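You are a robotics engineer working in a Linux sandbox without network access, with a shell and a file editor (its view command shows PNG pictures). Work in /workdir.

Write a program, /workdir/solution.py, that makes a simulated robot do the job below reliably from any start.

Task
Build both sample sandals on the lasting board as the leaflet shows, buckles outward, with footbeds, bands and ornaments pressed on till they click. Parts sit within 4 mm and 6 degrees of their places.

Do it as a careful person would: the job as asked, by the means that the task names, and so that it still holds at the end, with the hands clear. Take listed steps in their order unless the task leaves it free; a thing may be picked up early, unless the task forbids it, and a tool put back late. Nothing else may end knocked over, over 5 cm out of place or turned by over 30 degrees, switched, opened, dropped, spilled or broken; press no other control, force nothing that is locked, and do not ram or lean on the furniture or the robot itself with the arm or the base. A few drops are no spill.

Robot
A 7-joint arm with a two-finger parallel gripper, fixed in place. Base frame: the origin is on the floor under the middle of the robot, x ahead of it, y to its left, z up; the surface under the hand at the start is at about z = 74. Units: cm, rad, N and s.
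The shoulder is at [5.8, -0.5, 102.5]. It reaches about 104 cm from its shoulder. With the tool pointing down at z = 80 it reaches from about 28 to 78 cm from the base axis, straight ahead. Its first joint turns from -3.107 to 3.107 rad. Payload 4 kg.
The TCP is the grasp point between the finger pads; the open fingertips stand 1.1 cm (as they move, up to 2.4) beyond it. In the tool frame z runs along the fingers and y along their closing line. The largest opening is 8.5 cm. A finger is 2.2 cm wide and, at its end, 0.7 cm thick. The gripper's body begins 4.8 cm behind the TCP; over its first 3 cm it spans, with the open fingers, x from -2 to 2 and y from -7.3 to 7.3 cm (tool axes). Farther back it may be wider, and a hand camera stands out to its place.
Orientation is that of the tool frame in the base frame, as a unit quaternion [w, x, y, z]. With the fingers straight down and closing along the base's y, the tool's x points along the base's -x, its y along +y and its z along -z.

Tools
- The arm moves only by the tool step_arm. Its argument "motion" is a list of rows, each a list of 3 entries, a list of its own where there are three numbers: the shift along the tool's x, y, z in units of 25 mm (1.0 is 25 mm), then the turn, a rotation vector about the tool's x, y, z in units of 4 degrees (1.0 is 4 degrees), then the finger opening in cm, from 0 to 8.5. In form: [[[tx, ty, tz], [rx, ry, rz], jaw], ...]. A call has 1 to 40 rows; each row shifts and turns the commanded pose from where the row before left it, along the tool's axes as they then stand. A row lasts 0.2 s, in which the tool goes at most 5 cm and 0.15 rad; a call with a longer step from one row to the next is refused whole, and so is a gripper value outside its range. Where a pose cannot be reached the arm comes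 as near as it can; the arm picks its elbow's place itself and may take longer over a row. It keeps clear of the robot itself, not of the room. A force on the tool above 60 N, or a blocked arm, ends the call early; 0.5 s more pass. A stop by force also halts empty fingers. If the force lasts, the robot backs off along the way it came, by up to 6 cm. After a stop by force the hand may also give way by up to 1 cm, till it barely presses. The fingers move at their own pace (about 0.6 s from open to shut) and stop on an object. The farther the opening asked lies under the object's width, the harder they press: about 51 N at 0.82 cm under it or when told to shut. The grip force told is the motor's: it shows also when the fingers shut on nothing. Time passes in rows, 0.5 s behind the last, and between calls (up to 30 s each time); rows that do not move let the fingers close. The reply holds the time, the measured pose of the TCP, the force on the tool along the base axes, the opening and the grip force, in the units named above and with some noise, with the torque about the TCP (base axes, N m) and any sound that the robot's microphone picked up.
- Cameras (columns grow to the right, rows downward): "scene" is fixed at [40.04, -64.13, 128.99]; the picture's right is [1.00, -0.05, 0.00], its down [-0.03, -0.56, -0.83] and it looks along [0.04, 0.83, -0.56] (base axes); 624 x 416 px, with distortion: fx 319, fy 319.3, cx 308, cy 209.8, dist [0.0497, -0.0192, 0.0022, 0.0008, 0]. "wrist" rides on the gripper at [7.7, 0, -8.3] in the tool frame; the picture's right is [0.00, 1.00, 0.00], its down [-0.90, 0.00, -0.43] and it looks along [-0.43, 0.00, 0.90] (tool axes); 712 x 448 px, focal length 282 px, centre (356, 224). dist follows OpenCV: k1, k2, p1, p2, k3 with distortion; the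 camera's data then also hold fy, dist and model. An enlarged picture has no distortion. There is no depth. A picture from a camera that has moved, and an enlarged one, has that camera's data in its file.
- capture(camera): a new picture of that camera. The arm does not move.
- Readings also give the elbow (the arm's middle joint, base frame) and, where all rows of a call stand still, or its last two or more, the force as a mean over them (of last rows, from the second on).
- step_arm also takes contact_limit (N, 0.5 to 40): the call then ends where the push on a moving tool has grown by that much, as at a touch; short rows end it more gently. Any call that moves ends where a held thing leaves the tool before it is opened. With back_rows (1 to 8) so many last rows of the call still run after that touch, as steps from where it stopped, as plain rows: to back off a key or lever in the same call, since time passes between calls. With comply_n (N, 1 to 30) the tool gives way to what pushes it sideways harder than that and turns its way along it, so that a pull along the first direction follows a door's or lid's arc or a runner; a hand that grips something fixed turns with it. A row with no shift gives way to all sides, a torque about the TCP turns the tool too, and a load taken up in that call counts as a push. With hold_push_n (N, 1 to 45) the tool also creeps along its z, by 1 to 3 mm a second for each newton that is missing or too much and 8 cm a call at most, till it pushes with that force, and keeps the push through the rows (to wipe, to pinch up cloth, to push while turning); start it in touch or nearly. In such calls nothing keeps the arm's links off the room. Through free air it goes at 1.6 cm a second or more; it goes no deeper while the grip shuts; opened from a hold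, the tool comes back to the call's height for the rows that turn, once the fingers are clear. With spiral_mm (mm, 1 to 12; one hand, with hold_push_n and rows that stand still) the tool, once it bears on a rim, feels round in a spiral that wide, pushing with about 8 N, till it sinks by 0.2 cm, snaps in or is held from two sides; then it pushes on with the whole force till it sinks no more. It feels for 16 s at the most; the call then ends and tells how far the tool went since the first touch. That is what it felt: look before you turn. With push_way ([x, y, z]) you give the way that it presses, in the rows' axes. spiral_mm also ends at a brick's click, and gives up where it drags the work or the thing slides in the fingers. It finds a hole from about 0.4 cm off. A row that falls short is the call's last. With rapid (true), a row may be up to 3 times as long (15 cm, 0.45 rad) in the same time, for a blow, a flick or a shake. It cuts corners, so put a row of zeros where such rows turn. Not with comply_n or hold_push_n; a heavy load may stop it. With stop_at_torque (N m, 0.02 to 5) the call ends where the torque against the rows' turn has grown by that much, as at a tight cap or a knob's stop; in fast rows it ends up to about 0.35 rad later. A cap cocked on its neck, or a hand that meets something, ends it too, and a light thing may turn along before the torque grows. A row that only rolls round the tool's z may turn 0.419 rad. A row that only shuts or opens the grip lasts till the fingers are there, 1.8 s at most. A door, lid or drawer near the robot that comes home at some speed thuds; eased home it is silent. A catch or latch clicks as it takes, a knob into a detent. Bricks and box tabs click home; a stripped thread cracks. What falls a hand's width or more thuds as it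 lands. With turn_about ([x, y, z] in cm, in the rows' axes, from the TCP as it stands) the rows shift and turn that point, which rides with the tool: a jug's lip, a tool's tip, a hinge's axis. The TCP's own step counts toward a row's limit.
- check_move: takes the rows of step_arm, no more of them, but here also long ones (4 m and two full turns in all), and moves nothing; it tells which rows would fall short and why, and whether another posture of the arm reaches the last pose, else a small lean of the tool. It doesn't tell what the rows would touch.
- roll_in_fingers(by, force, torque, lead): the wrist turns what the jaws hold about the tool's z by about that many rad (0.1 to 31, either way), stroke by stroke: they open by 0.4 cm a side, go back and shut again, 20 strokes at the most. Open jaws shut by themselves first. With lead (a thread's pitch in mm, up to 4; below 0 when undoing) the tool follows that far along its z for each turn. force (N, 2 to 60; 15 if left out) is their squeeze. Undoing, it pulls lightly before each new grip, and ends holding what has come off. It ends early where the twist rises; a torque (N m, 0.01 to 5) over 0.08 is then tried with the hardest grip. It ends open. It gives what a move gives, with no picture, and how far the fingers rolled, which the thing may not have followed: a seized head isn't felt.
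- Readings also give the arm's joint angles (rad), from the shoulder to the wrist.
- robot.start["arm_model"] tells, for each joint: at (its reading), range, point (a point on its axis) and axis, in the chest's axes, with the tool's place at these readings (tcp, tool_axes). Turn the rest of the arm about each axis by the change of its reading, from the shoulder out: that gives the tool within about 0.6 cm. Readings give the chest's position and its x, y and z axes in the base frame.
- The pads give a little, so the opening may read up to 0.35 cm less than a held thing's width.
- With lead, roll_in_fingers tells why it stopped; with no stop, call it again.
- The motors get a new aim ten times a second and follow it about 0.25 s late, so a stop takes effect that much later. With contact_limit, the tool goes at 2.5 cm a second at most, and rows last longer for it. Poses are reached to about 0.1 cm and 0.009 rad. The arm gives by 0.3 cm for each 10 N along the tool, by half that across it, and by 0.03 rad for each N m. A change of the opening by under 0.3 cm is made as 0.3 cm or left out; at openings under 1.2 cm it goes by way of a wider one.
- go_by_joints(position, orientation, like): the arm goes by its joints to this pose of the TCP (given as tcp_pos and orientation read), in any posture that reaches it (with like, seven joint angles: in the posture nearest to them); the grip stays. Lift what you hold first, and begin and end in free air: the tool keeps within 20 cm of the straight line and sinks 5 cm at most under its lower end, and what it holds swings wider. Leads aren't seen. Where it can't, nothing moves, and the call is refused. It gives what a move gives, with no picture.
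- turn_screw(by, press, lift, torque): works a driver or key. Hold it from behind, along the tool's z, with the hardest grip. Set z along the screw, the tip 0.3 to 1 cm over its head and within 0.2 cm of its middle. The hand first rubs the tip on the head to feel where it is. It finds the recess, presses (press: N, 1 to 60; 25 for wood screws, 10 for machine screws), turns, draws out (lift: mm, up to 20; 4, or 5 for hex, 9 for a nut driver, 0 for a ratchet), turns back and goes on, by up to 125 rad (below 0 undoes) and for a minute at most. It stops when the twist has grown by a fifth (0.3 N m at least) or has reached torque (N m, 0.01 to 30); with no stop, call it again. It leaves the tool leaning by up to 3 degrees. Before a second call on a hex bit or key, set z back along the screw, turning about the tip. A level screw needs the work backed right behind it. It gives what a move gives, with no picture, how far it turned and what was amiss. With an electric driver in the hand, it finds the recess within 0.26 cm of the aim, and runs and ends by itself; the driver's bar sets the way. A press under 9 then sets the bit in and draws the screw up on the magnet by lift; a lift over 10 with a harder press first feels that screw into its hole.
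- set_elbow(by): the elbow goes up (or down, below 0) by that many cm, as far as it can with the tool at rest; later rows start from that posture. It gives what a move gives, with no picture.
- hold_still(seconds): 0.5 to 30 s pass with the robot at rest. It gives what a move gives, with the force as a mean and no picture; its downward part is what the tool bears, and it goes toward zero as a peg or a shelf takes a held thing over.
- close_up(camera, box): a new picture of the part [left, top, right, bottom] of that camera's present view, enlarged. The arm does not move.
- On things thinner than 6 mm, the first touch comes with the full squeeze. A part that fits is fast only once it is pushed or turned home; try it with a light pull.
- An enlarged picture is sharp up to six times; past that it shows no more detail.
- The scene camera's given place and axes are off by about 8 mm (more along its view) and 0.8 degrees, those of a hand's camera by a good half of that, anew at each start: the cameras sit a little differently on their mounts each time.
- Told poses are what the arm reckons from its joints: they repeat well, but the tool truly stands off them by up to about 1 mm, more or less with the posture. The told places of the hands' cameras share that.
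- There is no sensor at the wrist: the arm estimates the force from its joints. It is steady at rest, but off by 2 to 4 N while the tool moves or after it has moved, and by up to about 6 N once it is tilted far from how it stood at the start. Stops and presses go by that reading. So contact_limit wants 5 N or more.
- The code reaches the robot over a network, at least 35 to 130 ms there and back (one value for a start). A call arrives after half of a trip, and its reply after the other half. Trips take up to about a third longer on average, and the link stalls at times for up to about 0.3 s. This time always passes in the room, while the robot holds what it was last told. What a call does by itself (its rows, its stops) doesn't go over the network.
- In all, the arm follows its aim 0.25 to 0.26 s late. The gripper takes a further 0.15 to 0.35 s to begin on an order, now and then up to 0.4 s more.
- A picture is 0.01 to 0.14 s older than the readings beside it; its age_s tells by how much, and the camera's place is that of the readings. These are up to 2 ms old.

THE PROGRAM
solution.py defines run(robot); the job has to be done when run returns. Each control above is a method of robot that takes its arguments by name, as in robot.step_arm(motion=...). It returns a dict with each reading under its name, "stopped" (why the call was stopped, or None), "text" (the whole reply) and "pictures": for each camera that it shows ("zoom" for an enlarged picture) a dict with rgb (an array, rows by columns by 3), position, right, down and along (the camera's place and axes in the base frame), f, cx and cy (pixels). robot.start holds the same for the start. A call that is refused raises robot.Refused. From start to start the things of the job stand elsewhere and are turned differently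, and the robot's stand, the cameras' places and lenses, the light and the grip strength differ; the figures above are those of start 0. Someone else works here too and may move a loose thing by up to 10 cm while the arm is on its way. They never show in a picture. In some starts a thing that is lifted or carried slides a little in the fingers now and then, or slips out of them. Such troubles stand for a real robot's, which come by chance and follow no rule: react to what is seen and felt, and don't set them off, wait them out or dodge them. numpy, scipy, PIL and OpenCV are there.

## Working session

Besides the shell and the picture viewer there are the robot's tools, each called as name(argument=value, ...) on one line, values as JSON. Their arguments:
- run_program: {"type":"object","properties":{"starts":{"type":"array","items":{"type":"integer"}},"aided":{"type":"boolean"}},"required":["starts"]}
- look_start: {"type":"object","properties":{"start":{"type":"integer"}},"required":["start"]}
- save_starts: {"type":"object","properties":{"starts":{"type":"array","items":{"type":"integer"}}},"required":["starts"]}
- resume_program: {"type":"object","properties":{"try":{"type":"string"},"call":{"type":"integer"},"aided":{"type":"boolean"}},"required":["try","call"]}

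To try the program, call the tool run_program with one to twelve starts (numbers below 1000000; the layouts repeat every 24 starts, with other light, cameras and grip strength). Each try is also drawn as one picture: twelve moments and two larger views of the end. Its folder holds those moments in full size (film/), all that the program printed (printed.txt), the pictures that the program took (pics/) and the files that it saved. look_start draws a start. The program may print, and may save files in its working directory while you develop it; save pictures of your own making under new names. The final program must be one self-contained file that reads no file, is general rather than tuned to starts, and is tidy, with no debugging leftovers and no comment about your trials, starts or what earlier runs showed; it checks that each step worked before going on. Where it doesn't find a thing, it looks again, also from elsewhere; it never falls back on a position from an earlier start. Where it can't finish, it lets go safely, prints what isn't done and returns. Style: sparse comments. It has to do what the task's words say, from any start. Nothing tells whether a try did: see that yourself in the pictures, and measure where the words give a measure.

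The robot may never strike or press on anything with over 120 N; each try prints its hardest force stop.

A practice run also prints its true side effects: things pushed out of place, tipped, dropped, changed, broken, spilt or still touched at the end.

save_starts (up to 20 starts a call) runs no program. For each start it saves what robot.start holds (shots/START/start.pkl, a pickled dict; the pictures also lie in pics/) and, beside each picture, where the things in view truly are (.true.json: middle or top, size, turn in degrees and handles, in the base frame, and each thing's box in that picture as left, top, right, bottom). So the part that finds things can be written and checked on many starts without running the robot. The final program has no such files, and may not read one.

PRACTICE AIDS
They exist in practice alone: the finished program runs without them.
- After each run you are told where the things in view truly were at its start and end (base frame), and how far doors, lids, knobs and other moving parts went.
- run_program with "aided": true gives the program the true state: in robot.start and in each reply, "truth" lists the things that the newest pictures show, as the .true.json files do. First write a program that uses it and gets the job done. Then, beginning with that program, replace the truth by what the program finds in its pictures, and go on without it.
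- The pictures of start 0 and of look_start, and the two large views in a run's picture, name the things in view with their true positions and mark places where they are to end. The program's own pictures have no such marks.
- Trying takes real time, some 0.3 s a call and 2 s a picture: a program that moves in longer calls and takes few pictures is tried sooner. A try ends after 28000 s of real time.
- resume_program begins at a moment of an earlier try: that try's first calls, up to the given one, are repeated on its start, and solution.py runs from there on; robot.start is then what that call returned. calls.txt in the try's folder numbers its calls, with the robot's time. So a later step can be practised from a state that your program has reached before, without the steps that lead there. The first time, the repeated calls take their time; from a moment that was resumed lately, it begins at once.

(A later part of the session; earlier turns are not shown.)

```bash
cd /workdir && cat src/d_parts.py src/e_arm.py
```

```text
# ---------------------------------------------------------------- the parts
# Board and soles: x towards the heel, y towards the right sandal. Bands: x along the sole, z from the feet up.

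SOLE = np.array([
    (-10.99, -0.52), (-10.74, -1.41), (-10.49, -2), (-10.26, -2.36), (-9.98, -2.7), (-9.45, -3.1),
    (-8.51, -3.51), (-7.76, -3.69), (-4.51, -3.69), (-3.71, -3.6), (-1.95, -3.26), (-0.04, -2.76),
    (0.96, -2.61), (4.92, -2.62), (7.18, -2.8), (7.78, -2.79), (8.43, -2.69), (9.03, -2.54), (9.53, -2.37),
    (9.92, -2.14), (10.21, -1.89), (10.62, -1.36), (10.87, -0.72), (11, -0.18), (10.98, 0.22), (10.81, 0.86),
    (10.61, 1.37), (10.32, 1.76), (9.98, 2.07), (9.54, 2.34), (8.49, 2.68), (7.69, 2.81), (3.38, 2.92),
    (1.42, 3.05), (0.06, 3.21), (-0.98, 3.41), (-2.18, 3.58), (-3.94, 3.75), (-4.68, 3.78), (-5.62, 3.73),
    (-6.17, 3.65), (-7.67, 3.33), (-8.52, 3.01), (-9.51, 2.44), (-9.82, 2.22), (-10.2, 1.85), (-10.65, 1.21),
    (-10.97, 0.37)])
LEFT, RIGHT = -1, 1
BOARD_TOP, RECESS, SANDAL_Y = 2.0, 0.3, 5.2
THICKNESS = {'outsole': 0.7, 'midsole': 1.0, 'footbed': 1.0}
PEGS, PEG_TOP = (-5.0, 7.8), 2.2
SLOT_DEPTH, WALL, STUD = 0.6, 0.3, 0.55
# Place on the right footbed (x, y), half width, height and breadth.
BANDS = {'toe band': (-6.62, -0.18, 2.89, 3.3, 2.0),
         'buckle band': (-2.78, 0.18, 2.735, 4.29, 2.0),
         'instep band': (1.2, 0.2, 2.2, 5.29, 2.2)}
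ORNAMENTS = {'concho': 'instep band', 'flower': 'toe band'}
LEAFLET_WIDTH, LEAFLET_SIDE = 42.0, np.array([(0, 0), (-15.5, 26.5), (-16.5, 26.5), (-19.3, 0)])
ARCH_AXES = pose(np.array([[0, 0, 1], [1, 0, 0], [0, 1, 0]]))


def leaflet_shape():
    shape = Shape()
    run, rise = LEAFLET_SIDE[1]
    length = np.hypot(run, rise)
    shape.add_prism(rectangle(length, LEAFLET_WIDTH, -length / 2), -0.3, 0, 0.7, pose(turn(Y, np.arctan2(rise, -run))))
    return shape


def last_shape():
    shape = Shape()
    for start, scale, top in ((-12, (1, 1), 3.2), (-8.3, (0.95, 0.85), 4.5), (-5.3, (0.9, 0.7), 6), (-1.6, (0.85, 0.5), 7.8)):
        shape.add_prism(sided(SOLE[SOLE[:, 0] > start] * scale, LEFT), 0, top, 2.0)
    return shape


def recesses():
    return [sided(grown(SOLE, 0.17) + [0, SANDAL_Y], side) for side in (LEFT, RIGHT)]


def board_shape():
    shape = Shape()
    shape.add_prism(rounded(24.8, 20.84, 1.0), 0, BOARD_TOP, 0.5)
    for outline in recesses():
        shape.add_mark(outline, BOARD_TOP, 0.5)
    return shape


def sole_shape(kind, side):
    shape = Shape()
    shape.add_prism(sided(SOLE, side), 0, THICKNESS[kind] - 0.08, 0.35)
    if kind == 'outsole':
        for x in PEGS:
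            shape.add_prism(circle(0.35, x, count=12), THICKNESS[kind], PEG_TOP, 0.25, mark=True)
    if kind == 'midsole':
        for x in PEGS:
            shape.add_mark(circle(0.455, x), THICKNESS[kind] - 0.12, 0.2)
    if kind == 'footbed':
        for x, y, half, _, breadth in BANDS.values():
            for leg in (-half, half):
                shape.add_mark(rectangle(breadth + 0.17, 0.47, x, side * y + leg), THICKNESS[kind] - 0.03, 0.2)
    return shape


def band_shape(kind):
    _, _, half, height, breadth = BANDS[kind]
    angle = np.linspace(0, np.pi, 41)
    radius = (np.abs(np.cos(angle)) ** 2.8 + np.sin(angle) ** 2.8) ** (-1 / 2.8)
    arch = np.c_[half * radius * np.cos(angle), SLOT_DEPTH + (height - SLOT_DEPTH) * radius * np.sin(angle)]
    arch = np.vstack([(half, 0), arch, (-half, 0)])
    along = unit(np.gradient(arch, axis=0))
    out = np.c_[along[:, 1], -along[:, 0]] * WALL / 2
    shape = Shape()
    shape.add_prism(np.vstack([arch + out, (arch - out)[::-1]]), -breadth / 2, breadth / 2, 0.2, ARCH_AXES)
    if kind == 'buckle band':
        frame = pose(turn(X, np.radians(-54)), (0, 2.355, 3.645))
        shape.add_prism(rounded(2.0, 2.0, 0.25), -0.13, 0.13, 0.2, frame, mark=True)
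    else:
        shape.add_prism(circle(0.225, count=12), 0, STUD - 0.05, 0.15, shift(z=height + WALL / 2), mark=True)
    return shape


def ornament_shape(kind):
    shape = Shape()
    if kind == 'concho':
        shape.add_prism(circle(1.2), 0, 0.65, 0.12)
    else:
        angle = np.arange(96) * 2 * np.pi / 96
        shape.add_prism(circle(1.0, count=96) * (1.058 + 0.294 * np.abs(np.cos(4 * angle)))[:, None], 0, 0.7, 0.12)
        shape.add_mark(circle(0.5), 0.82, 0.12)
    return shape


def lying(kind, up):
    """A band on one of its rims, with its middle over the origin."""
    _, _, _, height, breadth = BANDS[kind]
    return shift(z=breadth / 2) @ pose(turn(Y, -up * np.pi / 2)) @ shift(z=-height / 2)


def finger_grasps(x, z, lean, yaw, y, width):
    """Tool poses in a part's frame, with the camera on either side.

    The fingers close along y, their tips are centred on (x, z), and the hand leans from z towards x.
    """
    for flip in (0, np.pi):
        R = turn(Z, yaw) @ turn(Y, lean) @ pointing_down(flip)
        yield pose(R, np.array([x, y, z]) - fingertip(width - 0.2) * R[:, 2]), width


def pinch_point(lean):
    """Where the middle of the fingertips lies from their lowest corner, when that bears near a given spot."""
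    return -np.clip(2 * lean, -0.7, 0.7) * np.cos(lean), 1.1 * abs(np.sin(lean))


def sole_grasps(kind, side):
    points = resample(sided(SOLE, side), 0.1)[0]
    for x, lean in itertools.product((2.6, 4.6, -5.4, 7.4), np.radians(range(-56, 57, 7))):
        near = points[np.abs(points[:, 0] - x) < 0.8]
        lines = [np.polyfit(near[near[:, 1] * s > 0, 0] - x, near[near[:, 1] * s > 0, 1], 1) for s in (-1, 1)]
        slope, y = np.mean(lines, 0)
        dx, dz = pinch_point(lean)
        for grasp, width in finger_grasps(x + dx, 0.14 + dz, lean, slope, y, lines[1][1] - lines[0][1]):
            yield grasp, width, 0.08 * abs(x - 1) + lean ** 2


def band_grasps(kind):
    _, _, half, _, breadth = BANDS[kind]
    for lean in np.radians(range(-146, 147, 4)):
        if abs(lean) > 1.1 and round(np.degrees(lean)) % 12 not in (2, 10):
            continue
        dx, dz = pinch_point(lean)
        z = SLOT_DEPTH + 0.25 + dz if abs(lean) < 1.1 else 1.45
        spots = [dx] * int(abs(lean) < 0.9) + [np.sign(lean) * (0.16 - breadth / 2 + 1.1 * abs(np.cos(lean)))] * int(abs(lean) > 0.45)
        for x in spots:
            for grasp, width in finger_grasps(x, z, lean, 0, 0, 2 * half + WALL):
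                yield grasp, width, 0.4 * abs(x - dx) * (abs(lean) < 1.1)


def ornament_grasps(kind):
    for yaw, lean in itertools.product(np.radians(range(0, 360, 45 if kind == 'flower' else 15)),
                                       np.radians(range(0, 57, 7))):
        dx, dz = pinch_point(lean)
        for grasp, width in finger_grasps(0, 0.14 + dz, lean, yaw, 0, 2.7 if kind == 'flower' else 2.4):
            yield shift(*turn(Z, yaw) @ X * dx) @ grasp, width, lean ** 2


class Part:
    """A part of one sandal: its shape, how it rests and is held, where it is, and where it belongs on its base."""

    def __init__(self, kind, side, base):
        self.kind, self.side, self.base = kind, side, base
        self.name = f"{'left' if side == LEFT else 'right'} {kind}"
        self.pose, self.done, self.clicked, self.presses = None, False, False, 0
        self.clicks = kind not in ('outsole', 'midsole')
        self.rests, turns = [np.eye(4)], 1
        if kind in THICKNESS:
            self.shape, grasps = sole_shape(kind, side), sole_grasps(kind, side)
            self.seat = shift(z=THICKNESS[base.kind]) if base else shift(0, side * SANDAL_Y, BOARD_TOP - RECESS)
            self.depth = PEG_TOP - sum(THICKNESS[below.kind] for below in self.bases()) if base else RECESS
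            self.top = np.array([1.4, 0, THICKNESS[kind]])
        elif kind in BANDS:
            self.shape, grasps = band_shape(kind), band_grasps(kind)
            x, y, _, height, _ = BANDS[kind]
            self.seat = planar(x, side * y, np.pi * (side == LEFT), THICKNESS['footbed'] - SLOT_DEPTH)
            self.depth, self.top = SLOT_DEPTH, (height + WALL / 2) * Z
            turns = 1 if kind == 'buckle band' else 2
            self.rests += [lying(kind, 1), lying(kind, -1)][:3 - turns]
        else:
            self.shape, grasps = ornament_shape(kind), ornament_grasps(kind)
            self.seat, self.depth, self.top = shift(*base.top), STUD, 0.9 * Z
            turns = 8 if kind == 'flower' else 24
        self.symmetries = pose(turn(Z, np.arange(turns) * 2 * np.pi / turns))
        self.grasps, self.widths, self.costs = map(np.array, zip(*grasps))
        self.twins = KDTree(self.grasps.reshape(-1, 16)).query(
            (self.symmetries[:, None] @ self.grasps).reshape(turns, -1, 16))[1]
        self.points = np.vstack([ring for hull in self.shape.hulls for ring in hull])

    def bases(self):
        return [self.base, *self.base.bases()] if self.base else []


def make_parts():
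    """All parts, in the order in which the leaflet puts them on."""
    parts = {}
    order = [('outsole', None), ('midsole', 'outsole'), ('footbed', 'midsole'), ('instep band', 'footbed'),
             ('buckle band', 'footbed'), ('toe band', 'footbed'), *ORNAMENTS.items()]
    for (kind, base), side in itertools.product(order, (LEFT, RIGHT)):
        parts[kind, side] = Part(kind, side, parts.get((base, side)))
    return list(parts.values())


# ---------------------------------------------------------------- the arm

SHOULDER = np.array([6.0, 0.0, 102.48])
UPPER, FORE, HAND = 42.08, 31.44, 30.95
HALF_TURN = np.diag([-1.0, -1.0, 1.0])
OPEN = 8.5
GIVE = np.array([0.02, 0.02, 0.06])  # cm for each N


def pointing_down(yaw, pitch=0.0):
    """Tool axes with the camera's side towards yaw and the fingers leaning that way by pitch."""
    return turn(Z, yaw) @ np.diag([1.0, -1.0, -1.0]) @ turn(Y, pitch)


def joints_for(T):
    """Joint angles with the elbow up, and how far they keep from their limits (below 0: out of reach)."""
    R = T[..., :3, :3]
    d = T[..., :3, 3] - HAND * R[..., 2] - SHOULDER
    q1 = np.arctan2(d[..., 1], d[..., 0])
    q4 = np.arccos(np.clip(((d ** 2).sum(-1) - UPPER ** 2 - FORE ** 2) / (2 * UPPER * FORE), -1, 1))
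    q2 = (np.arctan2(np.hypot(d[..., 0], d[..., 1]), d[..., 2])
          - np.arctan2(FORE * np.sin(q4), UPPER + FORE * np.cos(q4)))
    M = np.swapaxes(turn(Z, q1) @ turn(Y, q2 + q4), -1, -2) @ R @ HALF_TURN
    sign = np.where(np.abs(np.arctan2(M[..., 1, 2], M[..., 0, 2])) < 2.3, 1, -1)
    q5 = -np.arctan2(sign * M[..., 1, 2], sign * M[..., 0, 2])
    q6 = sign * np.arccos(np.clip(M[..., 2, 2], -1, 1))
    q7 = -np.arctan2(sign * M[..., 2, 1], -sign * M[..., 2, 0])
    slack = np.min([q4 - 0.3, 2.4 - q4, 1.95 - np.abs(q6), np.abs(q6) - 0.12, 2.85 - np.abs(q7), 2.8 - np.abs(q1)], 0)
    return np.stack([q1, q2, 0 * q1, q4, q5, q6, q7], -1), slack


def links(q):
    """Elbow, wrist and tool pose at the joint angles q."""
    R = turn(Z, q[..., 0]) @ turn(Y, q[..., 1])
    elbow = SHOULDER + UPPER * R[..., 2]
    R = R @ turn(Z, -q[..., 2]) @ turn(Y, q[..., 3])
    wrist = elbow + FORE * R[..., 2]
    R = R @ turn(Z, -q[..., 4]) @ turn(Y, q[..., 5]) @ turn(Z, -q[..., 6]) @ HALF_TURN
    return elbow, wrist, pose(R, wrist + HAND * R[..., 2])


def tool_pose(reply):
    return pose(Rotation.from_quat(np.roll(reply['orientation'], -1)).as_matrix(), reply['tcp_pos'])


class Arm:
    """The robot's controls, with the latest readings and the pose last asked for."""

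    def __init__(self, robot):
        self.robot, self.jaw, self.clicks, self.unloaded = robot, OPEN, 0, np.zeros(3)
        self.note(robot.start, tool_pose(robot.start))

    def note(self, reply, aim):
        self.tool, self.joints = tool_pose(reply), np.array(reply['joint angles'])
        self.force, self.gap = np.array(reply['contact_force']), reply['finger_gap']
        self.stopped = reply['stopped']
        self.aim = self.tool if self.stopped else aim
        self.clicks += reply['text'].partition('heard:')[2].count('snap')
        return self.stopped

    def glide(self, target=None, jaw=None, step=2.0, rest=0, **options):
        """Goes straight to target in rows of at most step; returns why it stopped early, if it did."""
        target = self.aim if target is None else target
        self.jaw = self.jaw if jaw is None else jaw
        whole = untwist(inv(self.aim) @ target)
        count = int(np.clip(np.ceil(max(np.linalg.norm(whole[:3]) / step, np.linalg.norm(whole[3:]) / 0.08)),
                            1, 40 - rest))
        poses = [twist(whole * k / count) for k in range(count + 1)]
        moves = [untwist(inv(a) @ b) for a, b in zip(poses, poses[1:])] + [np.zeros(6)] * rest
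        rows = [[(v[:3] / 2.5).tolist(), (np.degrees(v[3:]) / 4).tolist(), float(self.jaw)] for v in moves]
        start = self.aim
        if self.note(self.robot.step_arm(motion=rows, **options), target) and 'as far along' in self.stopped:
            done = apply(inv(start), self.tool[:3, 3]) @ whole[:3] / (whole[:3] @ whole[:3] + 1e-6)
            self.aim = start @ twist(whole * np.clip(done, 0, 1))
        return self.stopped

    def grip(self, jaw):
        return self.glide(jaw=float(np.clip(jaw, 0, OPEN)), rest=2)

    def move(self, target, **options):
        if self.glide(target, **options):
            raise Trouble(f'the arm {self.stopped}')

    def touch(self, target, step=0.15):
        """Goes slowly towards target until something is felt."""
        self.unloaded = self.force
        if self.glide(target, step=step, contact_limit=6) and 'as was asked' not in self.stopped:
            raise Trouble(f'the arm {self.stopped}')

    def press(self, limit, floor):
        """Pushes straight down, harder while nothing gives, until it clicks or the TCP is at floor; then eases off."""
        clicks, level, first, force = self.clicks, self.aim[:3, :3], self.tool[:3, :3], min(12, limit)
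        for _ in range(14):
            height, missing = self.tool[2, 3], force * Z - (self.force - self.unloaded)
            if height < floor or self.clicks > clicks or (force == limit and missing[2] < 2):
                break
            self.glide(pose(first @ self.tool[:3, :3].T @ self.aim[:3, :3],
                            self.aim[:3, 3] - np.clip(missing * GIVE, -0.7, 0.7)), step=0.25, rest=1)
            if self.stopped:
                break
            if height - self.tool[2, 3] < 0.15:
                force = min(force + 7, limit)
        self.glide(pose(level, self.tool[:3, 3]), step=1.0)

    def swing(self, joints, halvings=3):
        """Goes by the joints; a move that the robot refuses is made in shorter pieces."""
        target = links(joints)[2]
        orientation = np.roll(Rotation.from_matrix(target[:3, :3]).as_quat(), 1)
        try:
            reply = self.robot.go_by_joints(position=target[:3, 3].tolist(), orientation=orientation.tolist(),
                                            like=joints.tolist())
        except self.robot.Refused:
            if not halvings:
                return self.glide(target)
            return self.swing((self.joints + joints) / 2, halvings - 1) or self.swing(joints, halvings - 1)
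        return self.note(reply, target)
```

```bash
cd /workdir && cat src/f_room.py src/g_eyes.py src/h_find.py
```

```text
# ---------------------------------------------------------------- keeping clear

CELL, EXTENT = 0.2, 125.0
MAST = np.array([-5.0, 16.0])


def box_points(box, step):
    middle, half = box[:3], box[3:]
    points = grid(*(np.linspace(-1, 1, int(np.ceil(2 * h / step)) + 1) for h in half))
    return middle + points[(np.abs(points) == 1).sum(1) >= 2] * half


@functools.lru_cache(None)
def hand_points(gap):
    """Points over the hand in the tool frame, and how far each keeps above things."""
    boxes = hand_boxes(gap)
    fingers = np.vstack([box_points(box, 0.75) for box in boxes[[2, 3, 5, 6]]])
    housings = np.array([[8.3, 0, -9.7, 1.7, 1.3, 1.8], [-2.8, 0, -11, 2.8, 1.9, 2.5], [3.9, 0, -15.8, 3.9, 4.7, 1.8]])
    body = [box_points(box, 1.6) for box in [*boxes[[0, 1, 4, 7]], *housings]]
    body = np.vstack(body + [np.c_[circle(4.0, count=12), np.full(12, z)] for z in (-10, -14, -18)])
    return np.vstack([fingers, body]), np.r_[np.full(len(fingers), 0.03), np.full(len(body), 0.5)]


def cells(points):
    return np.clip(((points[..., :2] + EXTENT) / CELL).astype(np.int32), 0, int(2 * EXTENT / CELL) - 1)


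class Room:
    """What stands about: heights over the table, the leaflet, the scene camera and the robot's mast."""

    def __init__(self, camera, leaflet=None, level=TABLE):
        self.camera, self.leaflet = camera, leaflet
        self.heights = np.full((int(2 * EXTENT / CELL),) * 2, level, np.float32)

    def add(self, shape, T, margin=0.25):
        for low, high in shape.hulls:
            low, high = apply(T, low), apply(T, high)
            upright = abs(unit(high[0] - low[0])[2]) > 0.99
            self.fill(low[:, :2] if upright else hull_of(np.vstack([low, high])), max(*low[:, 2], *high[:, 2]), margin)

    def fill(self, outline, top, margin):
        corners = (outline + EXTENT) / CELL - 0.5
        low = np.maximum(corners.min(0) - margin / CELL - 1, 0).astype(int)
        high = (corners.max(0) + margin / CELL + 3).astype(int)
        patch = self.heights[low[1]:high[1], low[0]:high[0]]
        patch[swollen(drawn([corners - low], patch.shape), margin / CELL) & (patch < top)] = top

    def height(self, points):
        at = cells(points)
        return self.heights[at[..., 1], at[..., 0]]

    def to_leaflet(self, points):
        """Distance from the leaflet, or a little less."""
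        if self.leaflet is None:
            return np.full(points.shape[:-1], 99.0)
        q = apply(inv(self.leaflet), points)
        along = unit(np.diff(LEAFLET_SIDE, axis=0))
        out = np.c_[along[:, 1], -along[:, 0]]
        across = (q[..., ::2] @ out.T - (LEAFLET_SIDE[:-1] * out).sum(1)).max(-1)
        return np.hypot(np.maximum(across, 0), np.maximum(np.abs(q[..., 1]) - LEAFLET_WIDTH / 2, 0))

    def to_tall_things(self, points):
        return np.min([self.to_leaflet(points), np.linalg.norm(points - self.camera, axis=-1) - 4,
                       np.linalg.norm(points[..., :2] - MAST, axis=-1) - 4], 0)

    def arm_clearance(self, joints):
        elbow, wrist, tool = links(joints)
        palm = tool[..., :3, 3] - 12 * tool[..., :3, 2]
        clearance = np.inf
        for a, b, radius in ((SHOULDER + 0 * elbow, elbow, 4.7), (elbow, wrist, 4.6), (wrist, palm, 4.2)):
            axis = a[..., None, :] + np.linspace(0, 1, 18)[:, None] * (b - a)[..., None, :]
            clearance = np.minimum(clearance, self.to_tall_things(axis).min(-1) - radius)
        return np.minimum(clearance, (axis[..., 2] - self.height(axis)).min(-1) - 8)

    def hand_clearance(self, tools, gap, load=None):
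        """Height to spare over things, and distance from the leaflet and the camera."""
        points, keep = hand_points(round(gap, 1))
        if load is not None:
            points, keep = np.vstack([points, load]), np.r_[keep, np.zeros(len(load))]
        over, beside = np.zeros((2, len(tools)))
        for k in range(0, len(tools), 500):
            world = points @ np.swapaxes(tools[k:k + 500, :3, :3], 1, 2) + tools[k:k + 500, None, :3, 3]
            over[k:k + 500] = (world[..., 2] - self.height(world) - keep).min(1)
            beside[k:k + 500] = self.to_tall_things(world).min(1)
        return over, beside

    def allows(self, tools, gap, load=None, over=0.0):
        """Which of the tool poses the arm reaches without touching anything."""
        joints, slack = joints_for(tools)
        good = slack > 0
        if good.any():
            good[good] = self.arm_clearance(joints[good]) > 1.0
        if good.any():
            above, beside = self.hand_clearance(tools[good], gap, load)
            good[good] = (above > over) & (beside > 1.0)
        return good

    def passable(self, start, goal, gap, load):
        """Whether the joints can go evenly from start to goal with room to spare."""
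        count = int(np.abs(goal - start).max() / 0.04 + np.abs(goal - start)[:4].max() / 0.015) + 3
        joints = np.linspace(start, goal, count)
        tools = links(joints)[2]
        moved = np.abs(joints - start).max(1), np.abs(joints - goal).max(1)
        ease = np.clip(np.minimum(*moved) / 0.15, 0, 1)
        for free, wanted in zip((self.arm_clearance(joints), *self.hand_clearance(tools, gap, load)), (1.8, 1.5, 1.8)):
            ends = np.where(moved[0] < moved[1], free[0], free[-1]) - 0.15
            if (free < np.minimum(ends, wanted) * (1 - ease) + wanted * ease).any():
                return False
        return True

    def route(self, start, goal, gap, load=None):
        """Postures to pass through on the way to goal."""
        def above(joints):
            tool = links(joints)[2]
            inward = unit((SHOULDER - tool[:3, 3]) * [1, 1, 0])
            for up, back in [(5, 0), (5, 4), (11, 0), (11, 8), (20, 0), (20, 12), (34, 5), (34, 18)]:
                raised, slack = joints_for(shift(*(up * Z + back * inward)) @ tool)
                if slack > -0.1:
                    yield raised
            for lift in (0.12, 0.3, 0.55):
                yield joints - lift * np.eye(7)[1]

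        stops = [start, goal, *above(start), *above(goal)]
        for stop in stops[2:]:
            stops += [np.r_[stop[:6], end[6]] for end in (start, goal) if abs(end[6] - stop[6]) > 0.5]
        places = links(np.array(stops))[2][:, :3, 3]
        costs = (12 + np.linalg.norm(places[:, None] - places, axis=2)
                 + 4 * np.abs(np.array(stops)[:, None] - stops).max(2))
        checked = set()
        while True:
            before = dijkstra(costs, indices=0, return_predecessors=True)[1]
            if before[1] < 0:
                raise Trouble('there is no free way for the arm')
            path = [1]
            while path[0] != 0:
                path.insert(0, before[path[0]])
            for leg in zip(path, path[1:]):
                if leg not in checked and not self.passable(stops[leg[0]], stops[leg[1]], gap, load):
                    costs[leg] = np.inf
                    break
                checked.add(leg)
            else:
                return [hop for a, b in zip(path, path[1:]) for hop in hops(stops[a], stops[b])]


def hops(start, goal):
    """Splits a move of the joints into pieces in which the tool keeps near a straight line."""
    places = links(np.linspace(start, goal, 11))[2][:, :3, 3]
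    bulge = np.linalg.norm(places - np.linspace(places[0], places[-1], 11), axis=1).max()
    if bulge < 9 and places[:, 2].min() > places[[0, -1], 2].min() - 2.5:
        return [goal]
    middle = (start + goal) / 2
    return hops(start, middle) + hops(middle, goal)


# ---------------------------------------------------------------- taking pictures

class Eyes:
    """The wrist camera: where to look from, and how it really sits on the hand."""

    def __init__(self, arm):
        self.arm, self.correction = arm, np.eye(4)
        self.lens = arm.robot.start['pictures']['wrist']
        self.size = np.array(self.lens['rgb'].shape[1::-1])
        self.mounts = [inv(arm.tool) @ told_camera(self.lens)]

    def mount(self):
        first = self.mounts[0]
        return first @ twist(np.median([untwist(inv(first) @ m) for m in self.mounts], 0))

    def pixels(self, points):
        """Where points, given in the tool frame, appear in the whole picture."""
        q = apply(inv(self.mount() @ self.correction), points)
        return self.lens['f'] * q[..., :2] / np.maximum(q[..., 2:], 0.1) + [self.lens['cx'], self.lens['cy']]

    def look(self, points=None):
        """A picture from here, enlarged on the points if there are any."""
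        robot, zoom = self.arm.robot, 1
        if points is not None:
            pixels = np.clip(self.pixels(apply(inv(self.arm.tool), points)), 0, self.size)
            low, high = pixels.min(0), pixels.max(0)
            zoom = min(5, *(self.size / (high - low + 1)))
        if zoom < 1.1:
            picture = robot.capture(camera='wrist')['pictures']['wrist']
        else:
            half = self.size / zoom / 2
            middle = np.clip((low + high) / 2, half, self.size - half)
            box = np.round(np.r_[middle - half, middle + half]).astype(int)
            picture = robot.close_up(camera='wrist', box=box.tolist())['pictures']['zoom']
        self.mounts.append(inv(self.arm.tool) @ told_camera(picture))
        return View(picture, told_camera(picture) @ inv(self.mount()), self.correction, self.arm.gap)

    def viewpoint(self, room, points, distance, yaw=None, avoid=()):
        """A tool pose that shows the points from about that distance and, as far as may be, from above."""
        middle, mount = (points.min(0) + points.max(0)) / 2, self.mount()
        yaws, pitch, row, far = grid(np.radians(range(0, 360, 15)), np.radians(range(-30, 51, 10)),
                                     (-0.45, -0.25, 0.0), (1, 1.25, 1.6)).T
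        R = pointing_down(yaws, pitch)
        rays = (R @ mount[:3, :3] @ unit(np.c_[0 * row, row, 1 + 0 * row])[..., None])[..., 0]
        eyes = middle - distance * far[:, None] * rays
        tools = pose(R, eyes - R @ mount[:3, 3])
        joints, slack = joints_for(tools)
        keep = (slack > 0) & (rays[:, 2] < -0.6)
        tools, joints, rays, eyes, yaws, far = (a[keep] for a in (tools, joints, rays, eyes, yaws, far))
        local = (points - tools[:, None, :3, 3]) @ tools[:, :3, :3]
        pixels = self.pixels(local)
        hidden = behind_hand(mount[:3, 3], local, self.arm.gap) | ((pixels < 10) | (pixels > self.size - 10)).any(-1)
        for share in (0.1, 0.2, 0.35, 0.5, 0.7):
            hidden |= room.to_leaflet(points + share * (eyes[:, None] - points)) <= 0
        cost = (10 * hidden.mean(1) + 4 * (1 + rays[:, 2]) + 1.5 * (far - 1)
                + 0.15 * np.abs(joints - self.arm.joints).max(1))
        if yaw is not None:
            cost += 1 - np.cos(yaws - yaw)
        for view in avoid:
            cost += 3 * np.exp(-np.linalg.norm(eyes - view.camera[:3, 3], axis=1) / 6)
        for some in np.array_split(np.argsort(cost), len(cost) // 100 + 1):
            good = some[room.allows(tools[some], self.arm.gap, over=2.0)]
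            if len(good):
                return tools[good[0]]
        raise Trouble('there is no place to look from')

    def calibrate(self, views, shape, places):
        """Finds the camera's correction from views of one level thing; returns that thing's pose."""
        seen = [Edges(view, shape, place, 0.15) for view, place in zip(views, places)]
        found = [e.found(np.zeros(len(e.index)), 1.5) for e in seen]
        guess = planar(*places[0][:2, 3], heading(places[0][:, 0]))
        spread = np.array([0.5] * 3 + [0.01] * 3 + [9, 9, 0.05, 0.001, 0.001, 9])

        def misses(v):
            parts = [(e.moved(guess @ twist(v[6:]), e.view.told @ twist(v[:6])) - target) * np.sqrt(weight) / e.scale
                     for e, (target, weight) in zip(seen, found)]
            return np.concatenate(parts + [0.05 * v / spread])

        v = least_squares(misses, np.zeros(12), loss='soft_l1', f_scale=0.05).x
        self.correction = twist(v[:6])
        for view in views:
            view.camera = view.told @ self.correction
        return guess @ twist(v[6:])


# ---------------------------------------------------------------- finding things
# Colours are (lightness, greenness, blueness) on a log scale, less those of the table.

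SOLE_TINTS = {('outsole', LEFT): (-0.42, -0.19, -0.54), ('outsole', RIGHT): (-0.67, -0.15, -0.05),
              ('midsole', LEFT): (0.06, -0.07, -0.62), ('midsole', RIGHT): (0.6, -0.15, -0.06),
              ('footbed', LEFT): (0.14, -0.1, -0.57), ('footbed', RIGHT): (0.44, -0.11, -0.16)}
RECESS_TINT = (-0.25, -0.14, 0.19)


def tints(rgb):
    log = np.log(rgb + 6)
    red, green, blue = np.moveaxis(log, -1, 0)
    return np.stack([log.mean(-1), green - (red + blue) / 2, blue - red], -1)


def table_tint(views):
    colours = np.vstack([tints(view.rgb[::3, ::3]).reshape(-1, 3) for view in views])
    green = (colours[:, 1] > 0.09) & (np.abs(colours[:, 2]) < 0.4) & (colours[:, 0] > 3.7)
    if green.mean() < 0.02:
        raise Trouble('the table is not in view')
    return np.median(colours[green], 0)


class Chart:
    """A view redrawn on a level plane around a point."""

    def __init__(self, view, room, table, middle, half, scale):
        self.view, self.scale, self.z, self.origin = view, scale, middle[2], middle[:2] - half
        count = 4 * int(half * scale / 2)
        self.points = self.places(grid(np.arange(count), np.arange(count))[:, ::-1]).reshape(count, count, 3)
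        coarse = self.points[2::4, 2::4]
        rays = view.camera[:3, 3] - coarse
        seen = view.shows(coarse) & (unit(rays)[..., 2] > 0.5)
        for share in np.linspace(0, 1, 30):
            seen &= room.to_leaflet(coarse + share * rays) > 1.0
        self.seen = cv2.resize(seen.astype(np.float32), (count, count)) > 0.99
        self.colours = tints(view.sample(view.project(self.points))) - table
        _, green, blue = np.moveaxis(self.colours, -1, 0)
        self.bare = self.seen & (green > -0.06) & (blue > -0.3) & (blue < 0.15)
        if self.bare.sum() > 20 * scale ** 2:
            self.colours[..., 0] -= np.percentile(self.colours[self.bare, 0], 60)

    def places(self, pixels):
        return np.c_[self.origin + (pixels + 0.5) / self.scale, np.full(len(pixels), self.z)]

    def pixels(self, points):
        """Where the camera sees points on the plane."""
        eye = self.view.camera[:3, 3]
        flat = eye + (points - eye) * (self.z - eye[2]) / np.minimum(points[..., 2:] - eye[2], -1)
        return (flat[..., :2] - self.origin) * self.scale - 0.5

    def like(self, tint):
        return np.clip(2.5 - np.linalg.norm((self.colours - tint) / (0.25, 0.04, 0.08), axis=-1), 0, 1) * self.seen

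    def outlines(self, hulls, T):
        faces = []
        for hull in hulls:
            low, high = (self.pixels(apply(T, ring)) for ring in hull)
            faces += [low, high, *np.stack([low, high, np.roll(high, 1, 0), np.roll(low, 1, 0)], 1)]
        return faces

    def mask(self, hulls, T):
        return drawn(self.outlines(hulls, T), self.seen.shape) > 0

    def blobs(self, mask, least, most=np.inf):
        """The pixels of each patch whose area lies in the given range."""
        _, labels, stats, _ = cv2.connectedComponentsWithStats(mask.astype(np.uint8))
        areas = stats[:, cv2.CC_STAT_AREA] / self.scale ** 2
        return [labels == k for k in range(1, len(areas)) if least < areas[k] < most]

    def matches(self, evidence, hulls, poses, rim, within=None):
        """For each pose: how well the outline can be slid onto the evidence, and the pose that gives."""
        found = []
        for T in poses:
            outlines = self.outlines(hulls, T)
            corners = np.vstack(outlines)
            low = np.floor(corners.min(0) - rim * self.scale - 1)
            size = np.ceil(corners.max(0) + rim * self.scale + 2 - low).astype(int)
            inside = drawn([outline - low for outline in outlines], size[::-1])
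            around = swollen(drawn([hull_of(corners - low)], size[::-1]), rim * self.scale)
            hit, near = (cv2.filter2D(evidence.astype(np.float32), -1, kernel.astype(np.float32),
                                      borderType=cv2.BORDER_CONSTANT) for kernel in (inside, around))
            score = 2 * hit / (inside.sum() + near) * (1 if within is None else within)
            at = np.unravel_index(score.argmax(), score.shape)[::-1]
            found.append((score.max(), shift(*(at - size // 2 - low) / self.scale) @ T))
        return sorted(found, key=lambda match: -match[0])


def fit_level(views, shape, guess, play, angle, others=(), search=True):
    """Like fit, for a thing that can only slide and turn on a level surface."""
    middle = shape.points.mean(0)
    return fit(views, shape, guess, [play, play, 0.02, 0.001, 0.001, angle], pose(guess[:3, :3].T, middle), others, search)


def spot_board(chart, shape):
    """The board's pose if the chart shows it."""
    hulls = [[np.c_[outline, np.full(len(outline), BOARD_TOP)]] * 2 for outline in recesses()]
    poses = [planar(*chart.view.camera[:2, 3], yaw) for yaw in np.radians(range(0, 360, 5))]
    fits = []
    for score, T in chart.matches(chart.like(RECESS_TINT), hulls, poses, 1.0)[:1]:
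        for yaw in (0, np.pi) if score > 0.5 else ():
            with contextlib.suppress(Trouble):
                fits.append(fit([chart.view], shape, T @ planar(0, 0, yaw, 0), [1.5, 1.5, 0.4, 0.01, 0.01, 0.07]))
    T, share = max(fits, key=lambda found: found[1], default=(None, 0))
    return T if share > 0.45 else None


def spot_sole(chart, free, part, twin=None):
    """How well the chart shows the sole, and where. twin is the sole of like colour and outline, if there is one."""
    evidence = chart.like(SOLE_TINTS[part.kind, part.side]) * free
    poses = [planar(*chart.view.camera[:2, 3], yaw) for yaw in np.radians(range(0, 360, 6))]
    for _ in range(2):
        if evidence.sum() < 70 * chart.scale ** 2:
            break
        score, guess = chart.matches(evidence, part.shape.hulls[:1], poses, 0.6)[0]
        if score < 0.65:
            break
        with contextlib.suppress(Trouble):
            T, share = max((fit_level([chart.view], part.shape, guess @ planar(0, 0, yaw, 0), 1.2, 0.08)
                            for yaw in (0, np.pi)), key=lambda found: found[1])
            if share > 0.5 and (twin is None or darkness(chart.view, part, T) > darkness(chart.view, twin, T)):
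                return score + share, T
        evidence = evidence * ~chart.mask(part.shape.hulls, guess)
    return 0, None


def darkness(view, part, T):
    """How much darker than the rest of its top a sole is where its holes or slots should be."""
    holes = ([(x, 0) for x in PEGS] if part.kind == 'midsole' else
             [(x, part.side * y + leg) for x, y, half, _, _ in BANDS.values() for leg in (-half, half)])
    points = apply(T, np.c_[holes, np.full(len(holes), 0.9)][:, None] + grid((0, 1.9), (0,), (0,)))
    light = tints(view.sample(view.project(points)))[view.shows(points).all(1), :, 0]
    return np.median(light[:, 1] - light[:, 0]) if len(light) else 0


def buckle_righted(view, part, T):
    """The pose T of a part; for a buckle band turned half round if the buckle shows on the other leg."""
    if part.kind != 'buckle band':
        return T
    other = T @ pose(HALF_TURN)
    this_leg, other_leg = (support([view], part.shape, place, marks=True) for place in (T, other))
    log('buckle', round(this_leg, 2), round(other_leg, 2))  #DEV
    return other if other_leg > this_leg + 0.1 else T


def identify(chart, evidence, place, parts):
    """Which of the small parts lies at the place, and how."""
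    within = np.linalg.norm(chart.points - place, axis=-1) < 3.5
    guesses, fits = [], []
    for part in {part.kind: part for part in parts}.values():
        for rest in part.rests:
            span = 360 // len(part.symmetries) if rest[2, 2] > 0.9 else 360
            poses = [planar(*place[:2], yaw) @ rest for yaw in np.radians(range(0, span, 10))]
            guesses.append((*chart.matches(evidence, part.shape.hulls, poses, 0.7, within)[0], part))
    for score, guess, part in guesses:
        if score > max(0.5, max(other[0] for other in guesses) - 0.2):
            with contextlib.suppress(Trouble):
                T, share = fit_level([chart.view], part.shape, guess, 0.4, 0.15)
                trim = support([chart.view], part.shape, T, marks=True) if part.kind in BANDS else 0.5
                fits += [(score + 2 * share + 0.4 * trim, T, part.kind, part.shape)] * int(share > 0.4)
    if not fits:
        return None, None
    _, T, kind, shape = max(fits, key=lambda found: found[0])
    blue = np.median(chart.colours[chart.mask(shape.hulls, T), 2])
    side = LEFT if {'concho': blue < -0.35, 'flower': blue > -0.45}.get(kind, blue < -0.02) else RIGHT
    return next((part for part in parts if (part.kind, part.side) == (kind, side)), None), T
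```

```bash
cd /workdir && cat src/i_bench.py src/j_plan.py
```

```text
# ---------------------------------------------------------------- the bench

LEAFLET_BEFORE_BOARD = 20.8
LAST_HEIGHT, TALLEST = 8.0, 27.0


def patch(T, xs, ys):
    """Points over a rectangle of the plane of T."""
    return apply(T, grid(np.linspace(*xs, 5), np.linspace(*ys, 5), (0,)))


def clumps(points, size):
    """Splits points into groups no bigger than size."""
    while len(points) > 15:
        end = points[np.linalg.norm(points - points.mean(0), axis=1).argmax()]
        near = np.linalg.norm(points - end, axis=1) < size
        yield points[near]
        points = points[~near]


class Bench:
    """Keeps track of what lies where, and moves the arm between it."""

    def __init__(self, robot):
        self.arm = Arm(robot)
        self.eyes = Eyes(self.arm)
        self.camera = np.array(robot.start['pictures']['scene']['position'])
        self.parts, self.board_shape, self.last_shape = make_parts(), board_shape(), last_shape()
        self.board = self.leaflet = self.table = self.edge = None
        self.lasts = []
        self.in_hand = self.held = None

    def room(self, without=None):
        if self.edge is None:
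            return Room(self.camera, self.leaflet, TABLE + (TALLEST if self.leaflet is None else LAST_HEIGHT))
        room = Room(self.camera, self.leaflet)
        room.heights[drawn([(hull_of((self.edge[:, None] + circle(12)).reshape(-1, 2)) + EXTENT) / CELL],
                           room.heights.shape) == 0] = TABLE + TALLEST
        room.add(self.board_shape, self.board)
        for place in self.lasts:
            room.add(self.last_shape, place, 0.6)
        for part in self.parts:
            if part not in (without, self.in_hand) and part.pose is not None:
                room.add(part.shape, part.pose)
        return room

    def load(self):
        return None if self.in_hand is None else apply(self.held, self.in_hand.points)

    def go(self, target):
        for joints in self.room().route(self.arm.joints, joints_for(target)[0], self.arm.gap, self.load()):
            if self.arm.swing(joints):
                raise Trouble(f'the arm stopped on its way: {self.arm.stopped}')

    def look_at(self, points, distance, **wishes):
        self.go(self.eyes.viewpoint(self.room(), points, distance, **wishes))
        return self.eyes.look(points)

    def chart(self, view, middle, half, scale):
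        return Chart(view, Room(self.camera, self.leaflet), self.table, np.r_[middle[:2], TABLE + 1], half, scale)

    def find_board(self):
        self.arm.glide(shift(z=max(2, TABLE + TALLEST + 9 - self.arm.tool[2, 3])) @ self.arm.tool, OPEN)
        start = heading(self.arm.tool[:3, 3] - SHOULDER)
        ways = np.r_[np.clip(start, -2.4, 0.6), np.arange(1.2, -2.8, -0.5)]
        for way in [ways[0], *sorted(ways[1:], key=lambda other: abs(other - start))]:
            with contextlib.suppress(Trouble):
                view = self.look_at(patch(planar(*SHOULDER[:2], way), (45, 80), (-40, 40)), 48, yaw=way)
                self.table = table_tint([view])
                self.board = spot_board(self.chart(view, view.camera[:3, 3], 60, 2), self.board_shape)
                if self.board is not None:
                    self.board = planar(*self.board[:2, 3], heading(self.board[:, 0]))
                    return
        raise Trouble('the lasting board was not found')

    def find_leaflet(self, views):
        """The leaflet stands before the board; its edges tell exactly where."""
        shape, usual = leaflet_shape(), self.board @ shift(-LEAFLET_BEFORE_BOARD)
        best = usual, 0.5
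        for play, angle in ((1.5, 0.03), (5, 0.12), (11, 0.25)):
            with contextlib.suppress(Trouble):
                found = fit_level(views, shape, usual, play, angle)
                best = max(best, found, key=lambda other: other[1])
            if best[1] > 0.7:
                break
        self.leaflet = best[0]

    def calibrate(self, views):
        for yaw, distance in ((0, 24), (1.6, 27), (-1.6, 27), (2.5, 30)):
            views.append(self.look_at(patch(self.board @ shift(z=BOARD_TOP), (-13, 13), (-11, 11)), distance,
                                      yaw=heading(self.board[:, 0]) + yaw))
        for play in (1.2, 0.25):
            good = []
            for view in views:
                with contextlib.suppress(Trouble):
                    place, share = fit([view], self.board_shape, self.board, np.array([1, 1, 0.5, 0.01, 0.01, 0.03]) * play)
                    good += [(view, place)] * int(share > 0.6)
            if len(good) < 3:
                raise Trouble('the lasting board was not seen well enough')
            self.board = self.eyes.calibrate([view for view, _ in good], self.board_shape, [place for _, place in good])
            for view in views:
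                view.camera = view.told @ self.eyes.correction

    def overview(self, across):
        return self.look_at(patch(self.board, (-40, 26), (across - 21, across + 21)), 48)

    def get_bearings(self):
        self.find_board()
        middle = self.look_at(patch(self.board, (-26, 14), (-24, 24)), 48)
        self.find_leaflet([middle])
        sides = [self.overview(across) for across in (-38, 38)]
        self.calibrate([middle])
        views = [middle, *sides]
        for view in views:
            view.camera = view.told @ self.eyes.correction
        self.find_leaflet(views)
        self.map_table(views)
        self.search(views)

    def map_table(self, views):
        """Finds the table's outline and the lasts on it."""
        charts = [self.chart(view, self.board[:3, 3], 80, 3) for view in views]
        bare = cv2.erode(np.any([chart.bare & (np.abs(chart.colours[..., 0]) < 0.6) for chart in charts], 0).astype(np.uint8),
                         np.ones((3, 3)))
        self.edge = hull_of(charts[0].points[max(charts[0].blobs(bare, 100), key=np.sum)])
        found = []
        for chart in charts:
            yellow = chart.seen & (chart.colours[..., 2] < -0.75) & (chart.colours[..., 1] > 0) & self.on_table(chart)
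            for blob in chart.blobs(yellow, 30):
                poses = [planar(*chart.points[blob].mean(0)[:2], yaw) for yaw in np.radians(range(0, 360, 6))]
                found.append(chart.matches(blob, self.last_shape.hulls, poses, 1.0)[0])
        self.lasts = []
        for _, place in sorted(found, key=lambda match: -match[0]):
            if all(apart(place, other)[0] > 7 for other in self.lasts):
                self.lasts.append(place)

    def on_table(self, chart):
        return drawn([(self.edge - chart.origin) * chart.scale - 0.5], chart.seen.shape) > 0

    def unexplained(self, chart, margin):
        """Where the chart shows the table, or something on it that is not yet known."""
        known = chart.mask(self.board_shape.hulls, self.board)
        for place in self.lasts:
            known |= swollen(chart.mask(self.last_shape.hulls, place), 0.4 * chart.scale)
        for part in self.parts:
            if part.pose is not None:
                known |= chart.mask(part.shape.hulls, part.pose)
        return chart.seen & self.on_table(chart) & ~swollen(known, margin * chart.scale)

    def lost(self, kinds):
        return [part for part in self.parts if part.pose is None and part.kind in kinds]

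    def search(self, views):
        """Finds the lost parts that the views show, going closer for the small ones."""
        charts = [self.chart(view, view.camera[:3, 3], 1.2 * (view.camera[2, 3] - TABLE), 2.5) for view in views]
        for part in self.lost(THICKNESS):
            twins = [other for other in self.parts if part.base and other.base and other.kind in THICKNESS
                     and other.side == part.side and other is not part]
            part.pose = max((spot_sole(chart, self.unexplained(chart, 0), part, *twins) for chart in charts),
                            key=lambda found: found[0])[1]
        places = []
        for view in views:
            chart = self.chart(view, view.camera[:3, 3], 1.1 * (view.camera[2, 3] - TABLE), 5)
            odd = self.unexplained(chart, 0.7) & ~chart.bare & (cv2.erode(self.on_table(chart).astype(np.uint8), np.ones((9, 9))) > 0)
            for blob in chart.blobs(swollen(odd, 1), 2.5, 70):
                for points in clumps(chart.points[blob & odd], 8.5):
                    place = (points.min(0) + points.max(0)) / 2
                    places.append((unit(view.camera[:3, 3] - place)[2], place, points))
        left = []
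        for _, place, points in sorted(places, key=lambda found: -found[0]):
            if all(np.linalg.norm(place - other) > 2.5 for other, _ in left):
                left.append((place, points))
        while left and self.lost([*BANDS, *ORNAMENTS]):
            place, points = left.pop(np.argmin([np.linalg.norm(other - self.arm.tool[:3, 3]) for other, _ in left]))
            if not self.accounted_for(points):
                with contextlib.suppress(Trouble):
                    self.examine(place, np.linalg.norm(points - place, axis=1).max() + 2.5)

    def accounted_for(self, points):
        known = [apply(part.pose, part.points) for part in self.parts if part.pose is not None and part.kind not in THICKNESS]
        return bool(known) and (KDTree(np.vstack(known)[:, :2]).query(points[:, :2])[0] < 1.5).mean() > 0.8

    def examine(self, place, radius):
        """Looks closely at a place and notes the small parts there."""
        self.go(self.eyes.viewpoint(self.hands_high(), patch(shift(*place), *[(-radius, radius)] * 2), 27))
        chart = self.chart(self.eyes.look(patch(shift(*place), *[(-radius, radius)] * 2)), place, radius + 1, 10)
        for _ in range(3):
            evidence = self.unexplained(chart, 0.1) & ~chart.bare
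            blobs = chart.blobs(swollen(self.unexplained(chart, 0.5) & evidence, 2), 3.5)
            middles = [(chart.points[blob].min(0) + chart.points[blob].max(0)) / 2 for blob in blobs]
            for middle in sorted(middles, key=lambda other: np.linalg.norm(other - place)):
                if np.linalg.norm(middle - place) < radius - 1.5:
                    part, T = identify(chart, evidence, middle, [p for p in self.parts if p.kind not in THICKNESS])
                    if part is not None and not part.done:
                        part.pose = T
                        break
            else:
                return

    def hands_high(self):
        """The room as it is while some parts may stand anywhere."""
        room = self.room()
        np.maximum(room.heights, TABLE + 6, out=room.heights)
        return room


# ---------------------------------------------------------------- choosing grasps

RISE = 6.5
REGRASP_COST = 2.0
PRESS_GAP = 0.8


def opening(width):
    return min(OPEN, round(width + 1.4, 1))


def corner_heights(tools, widths):
    """How high the lowest corner of the gripping fingers is."""
    return tools[..., 2, 3] + fingertip(widths - 0.2) * tools[..., 2, 2] - 1.1 * np.abs(tools[..., 2, 0])


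def reach_costs(part, places, lean_cost=1.0):
    """The cost of each grasp of the part at each place, as far as the arm and the surface under the part go."""
    tools = places[:, None] @ part.grasps
    floor = (places[:, 2, :3] @ part.points.T).min(1) + places[:, 2, 3]
    fine = ((tools[..., 2, 2] < -0.47) & (corner_heights(tools, part.widths) > floor[:, None] + 0.1)
            & (tools[..., 2, :] @ [10, 0, -7.9, 1] > TABLE + 0.6))
    costs = np.full(fine.shape, np.inf)
    if fine.any():
        (low, slack), (high, more) = joints_for(tools[fine]), joints_for(shift(z=RISE) @ tools[fine])
        slack = np.where(np.abs(high - low).max(1) < 0.7, np.minimum(slack, more), -1)
        costs[fine] = np.where(slack > 0, 4 * np.maximum(0.25 - slack, 0), np.inf)
    return costs + part.costs + lean_cost * np.arccos(np.clip(-tools[..., 2, 2], -1, 1)) ** 2


def free_costs(room, part, place, lean_cost=1.0):
    """The cost of each grasp of the part at one place, infinite where the arm or the hand would touch something."""
    costs = reach_costs(part, place[None], lean_cost)[0]
    for width in np.unique(part.widths):
        some = np.isfinite(costs) & (part.widths == width)
        if some.any():
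            tools = place @ part.grasps[some]
            snug = np.where(room.allows(tools, opening(width) + 0.8 * (opening(width) < 7.7)), 0, 0.3)
            costs[some] += np.where(room.allows(tools, opening(width)), snug, np.inf)
    return costs


def elbow_room(room, edge):
    """For each cell of the table, how far away the nearest thing is."""
    taken = (room.heights > TABLE + 0.1) | (drawn([(edge + EXTENT) / CELL], room.heights.shape) == 0)
    foot = apply(room.leaflet, grid((1.5, LEAFLET_SIDE[-1, 0]), (-LEAFLET_WIDTH / 2, LEAFLET_WIDTH / 2), (0,)))
    taken |= drawn([(hull_of(foot) + EXTENT) / CELL], taken.shape) > 0
    return cv2.distanceTransform((~taken).astype(np.uint8), cv2.DIST_L2, 3) * CELL


def spare_places(room, part, edge):
    """Poses in which the part could be put down on the table for another grasp, and what each costs."""
    clear = elbow_room(room, edge)
    spots = grid(np.arange(-90, 90, 2.0), np.arange(-90, 90, 2.0), (0,))
    radius = np.linalg.norm(spots[:, :2] - SHOULDER[:2], axis=1)
    keep = (radius > 36) & (radius < 84) & (clear[tuple(cells(spots).T[::-1])] > 2.5)
    spots, radius = spots[keep], radius[keep]
    places, costs = [], []
    for rest, yaw in itertools.product(part.rests, np.radians(range(0, 360, 15))):
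        turned = planar(0, 0, yaw) @ rest
        at = cells(spots[:, None] + apply(turned, part.points[::2]))
        margin = clear[at[..., 1], at[..., 0]].min(1)
        cost = (np.exp(-margin / 2) + np.abs(radius - 56) / 60
                + np.linalg.norm(spots[:, :2] - part.pose[:2, 3], axis=1) / 150)
        cost[margin < 1.2] = np.inf
        for _ in range(10):
            if not np.isfinite(cost).any():
                break
            best = cost.argmin()
            places.append(shift(*spots[best]) @ turned)
            costs.append(cost[best])
            cost[np.linalg.norm(spots - spots[best], axis=1) < 8] = np.inf
    return np.array(places).reshape(-1, 4, 4), np.array(costs)


def plan_transfer(room, part, here, final, edge):
    """The first move on the cheapest way to the part's seat: a grasp, and where to put it down (None: on its seat).

    here and final are the costs of the grasps where the part lies and on its seat.
    """
    if (here + final).min() < REGRASP_COST + final.min() + 0.7:
        return (here + final).argmin(), None
    if not np.isfinite(here).any() or not np.isfinite(final).any():
        raise Trouble('it cannot be gripped')
    places, extra = spare_places(room, part, edge)
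    there, checked = reach_costs(part, places), np.zeros(len(places), bool)
    for _ in range(400):
        holding, resting = [final], []
        for _ in range(3 * (len(places) > 0)):
            resting.append((there + holding[-1]).min(1) + extra + REGRASP_COST)
            holding.append((there + resting[-1][:, None]).min(0))
        totals = here + np.array(holding)
        stops, first = np.unravel_index(totals.argmin(), totals.shape)
        if np.isinf(totals.min()):
            break
        way, grasp = [], first
        for left in range(stops - 1, -1, -1):
            way.append((there[:, grasp] + resting[left]).argmin())
            grasp = (there[way[-1]] + holding[left]).argmin()
        if checked[way].all():
            return first, places[way[0]] if way else None
        for k in way:
            there[k], checked[k] = free_costs(room, part, places[k]), True
    raise Trouble('no way to turn it round was found')


def fingertip_poses(point, yaws):
    """Tool poses, upright ones first, that set the nearly shut fingertips on a point of a level surface."""
    lean, yaw = grid(np.radians(sorted(range(-42, 61, 3), key=abs)), yaws).T
    R = pointing_down(yaw, lean)
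    tools = pose(R, point + 1.1 * np.sign(lean)[:, None] * R[..., 0] - fingertip(PRESS_GAP) * R[..., 2])
    return tools[joints_for(tools)[1] > 0]


def first_allowed(room, tools, gap, moves, load=None):
    """The first of the tool poses from which each of the moves leads to a free pose."""
    for some in np.array_split(tools, len(tools) // 40 + 1):
        for move in moves:
            some = some[room.allows(shift(*move) @ some, gap, load)]
        if len(some):
            return some[0]
    return None


def dragged(part, spot, way):
    """The poses through which the part goes when a spot of it is dragged by way; it trails behind that spot."""
    middle = apply(part.pose, part.shape.points.mean(0))
    lever = np.linalg.norm((middle - spot)[:2])
    angle = (heading(spot - middle) - heading(way) + np.pi) % (2 * np.pi) - np.pi
    share = np.linspace(0, 1, 9)[1:]
    turned = (2 * np.arctan(np.tan(angle / 2) * np.exp(-share * np.linalg.norm(way) / lever)) - angle) * (lever > 2.5)
    return pose(turn(Z, turned), spot + share[:, None] * way) @ shift(*-spot) @ part.pose


def plan_drag(room, without, part, final, edge, worst):
    """A tool pose on top of the part and a shift that drags it to where its grasp costs less than worst."""
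    clear, points = elbow_room(without, edge), apply(part.pose, part.points)
    if part.kind in THICKNESS:
        spots = apply(part.pose, grid((-7.2, 0, 4.5), (0,), (THICKNESS[part.kind],)))
    else:
        spots = [np.r_[apply(part.pose, part.top)[:2], points[:, 2].max()]]

    def margin(places):
        at = cells(part.points[::2] @ np.swapaxes(places[:, :3, :3], 1, 2) + places[:, None, :3, 3])
        return clear[at[..., 1], at[..., 0]].min(1)

    options, now = [], margin(part.pose[None])[0]
    for spot, yaw, length in itertools.product(spots, np.radians(range(0, 360, 20)), (5, 9, 14)):
        way = length * turn(Z, yaw) @ X
        places = dragged(part, spot, way)
        if margin(places).min() >= min(now - 0.2, 0.8) and margin(places)[-1] > 1.2:
            cost = (reach_costs(part, places[-1:])[0] + final).min()
            options.append((cost + length / 20 + np.exp(-margin(places)[-1] / 1.5), spot, way, places[-1]))
    for cost, spot, way, place in sorted(options, key=lambda option: option[0]):
        if cost < worst:
            tools = fingertip_poses(spot, heading(spot - SHOULDER) + np.radians(range(-90, 270, 30)))
            tools = tools[room.allows(shift(z=0.2) @ tools, PRESS_GAP)]
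            tool = first_allowed(without, tools, PRESS_GAP, [3 * Z, way / 2, way, way + 3 * Z])
            if tool is not None and (free_costs(without, part, place) + final).min() < worst:
                return tool, way, place
    return None
```

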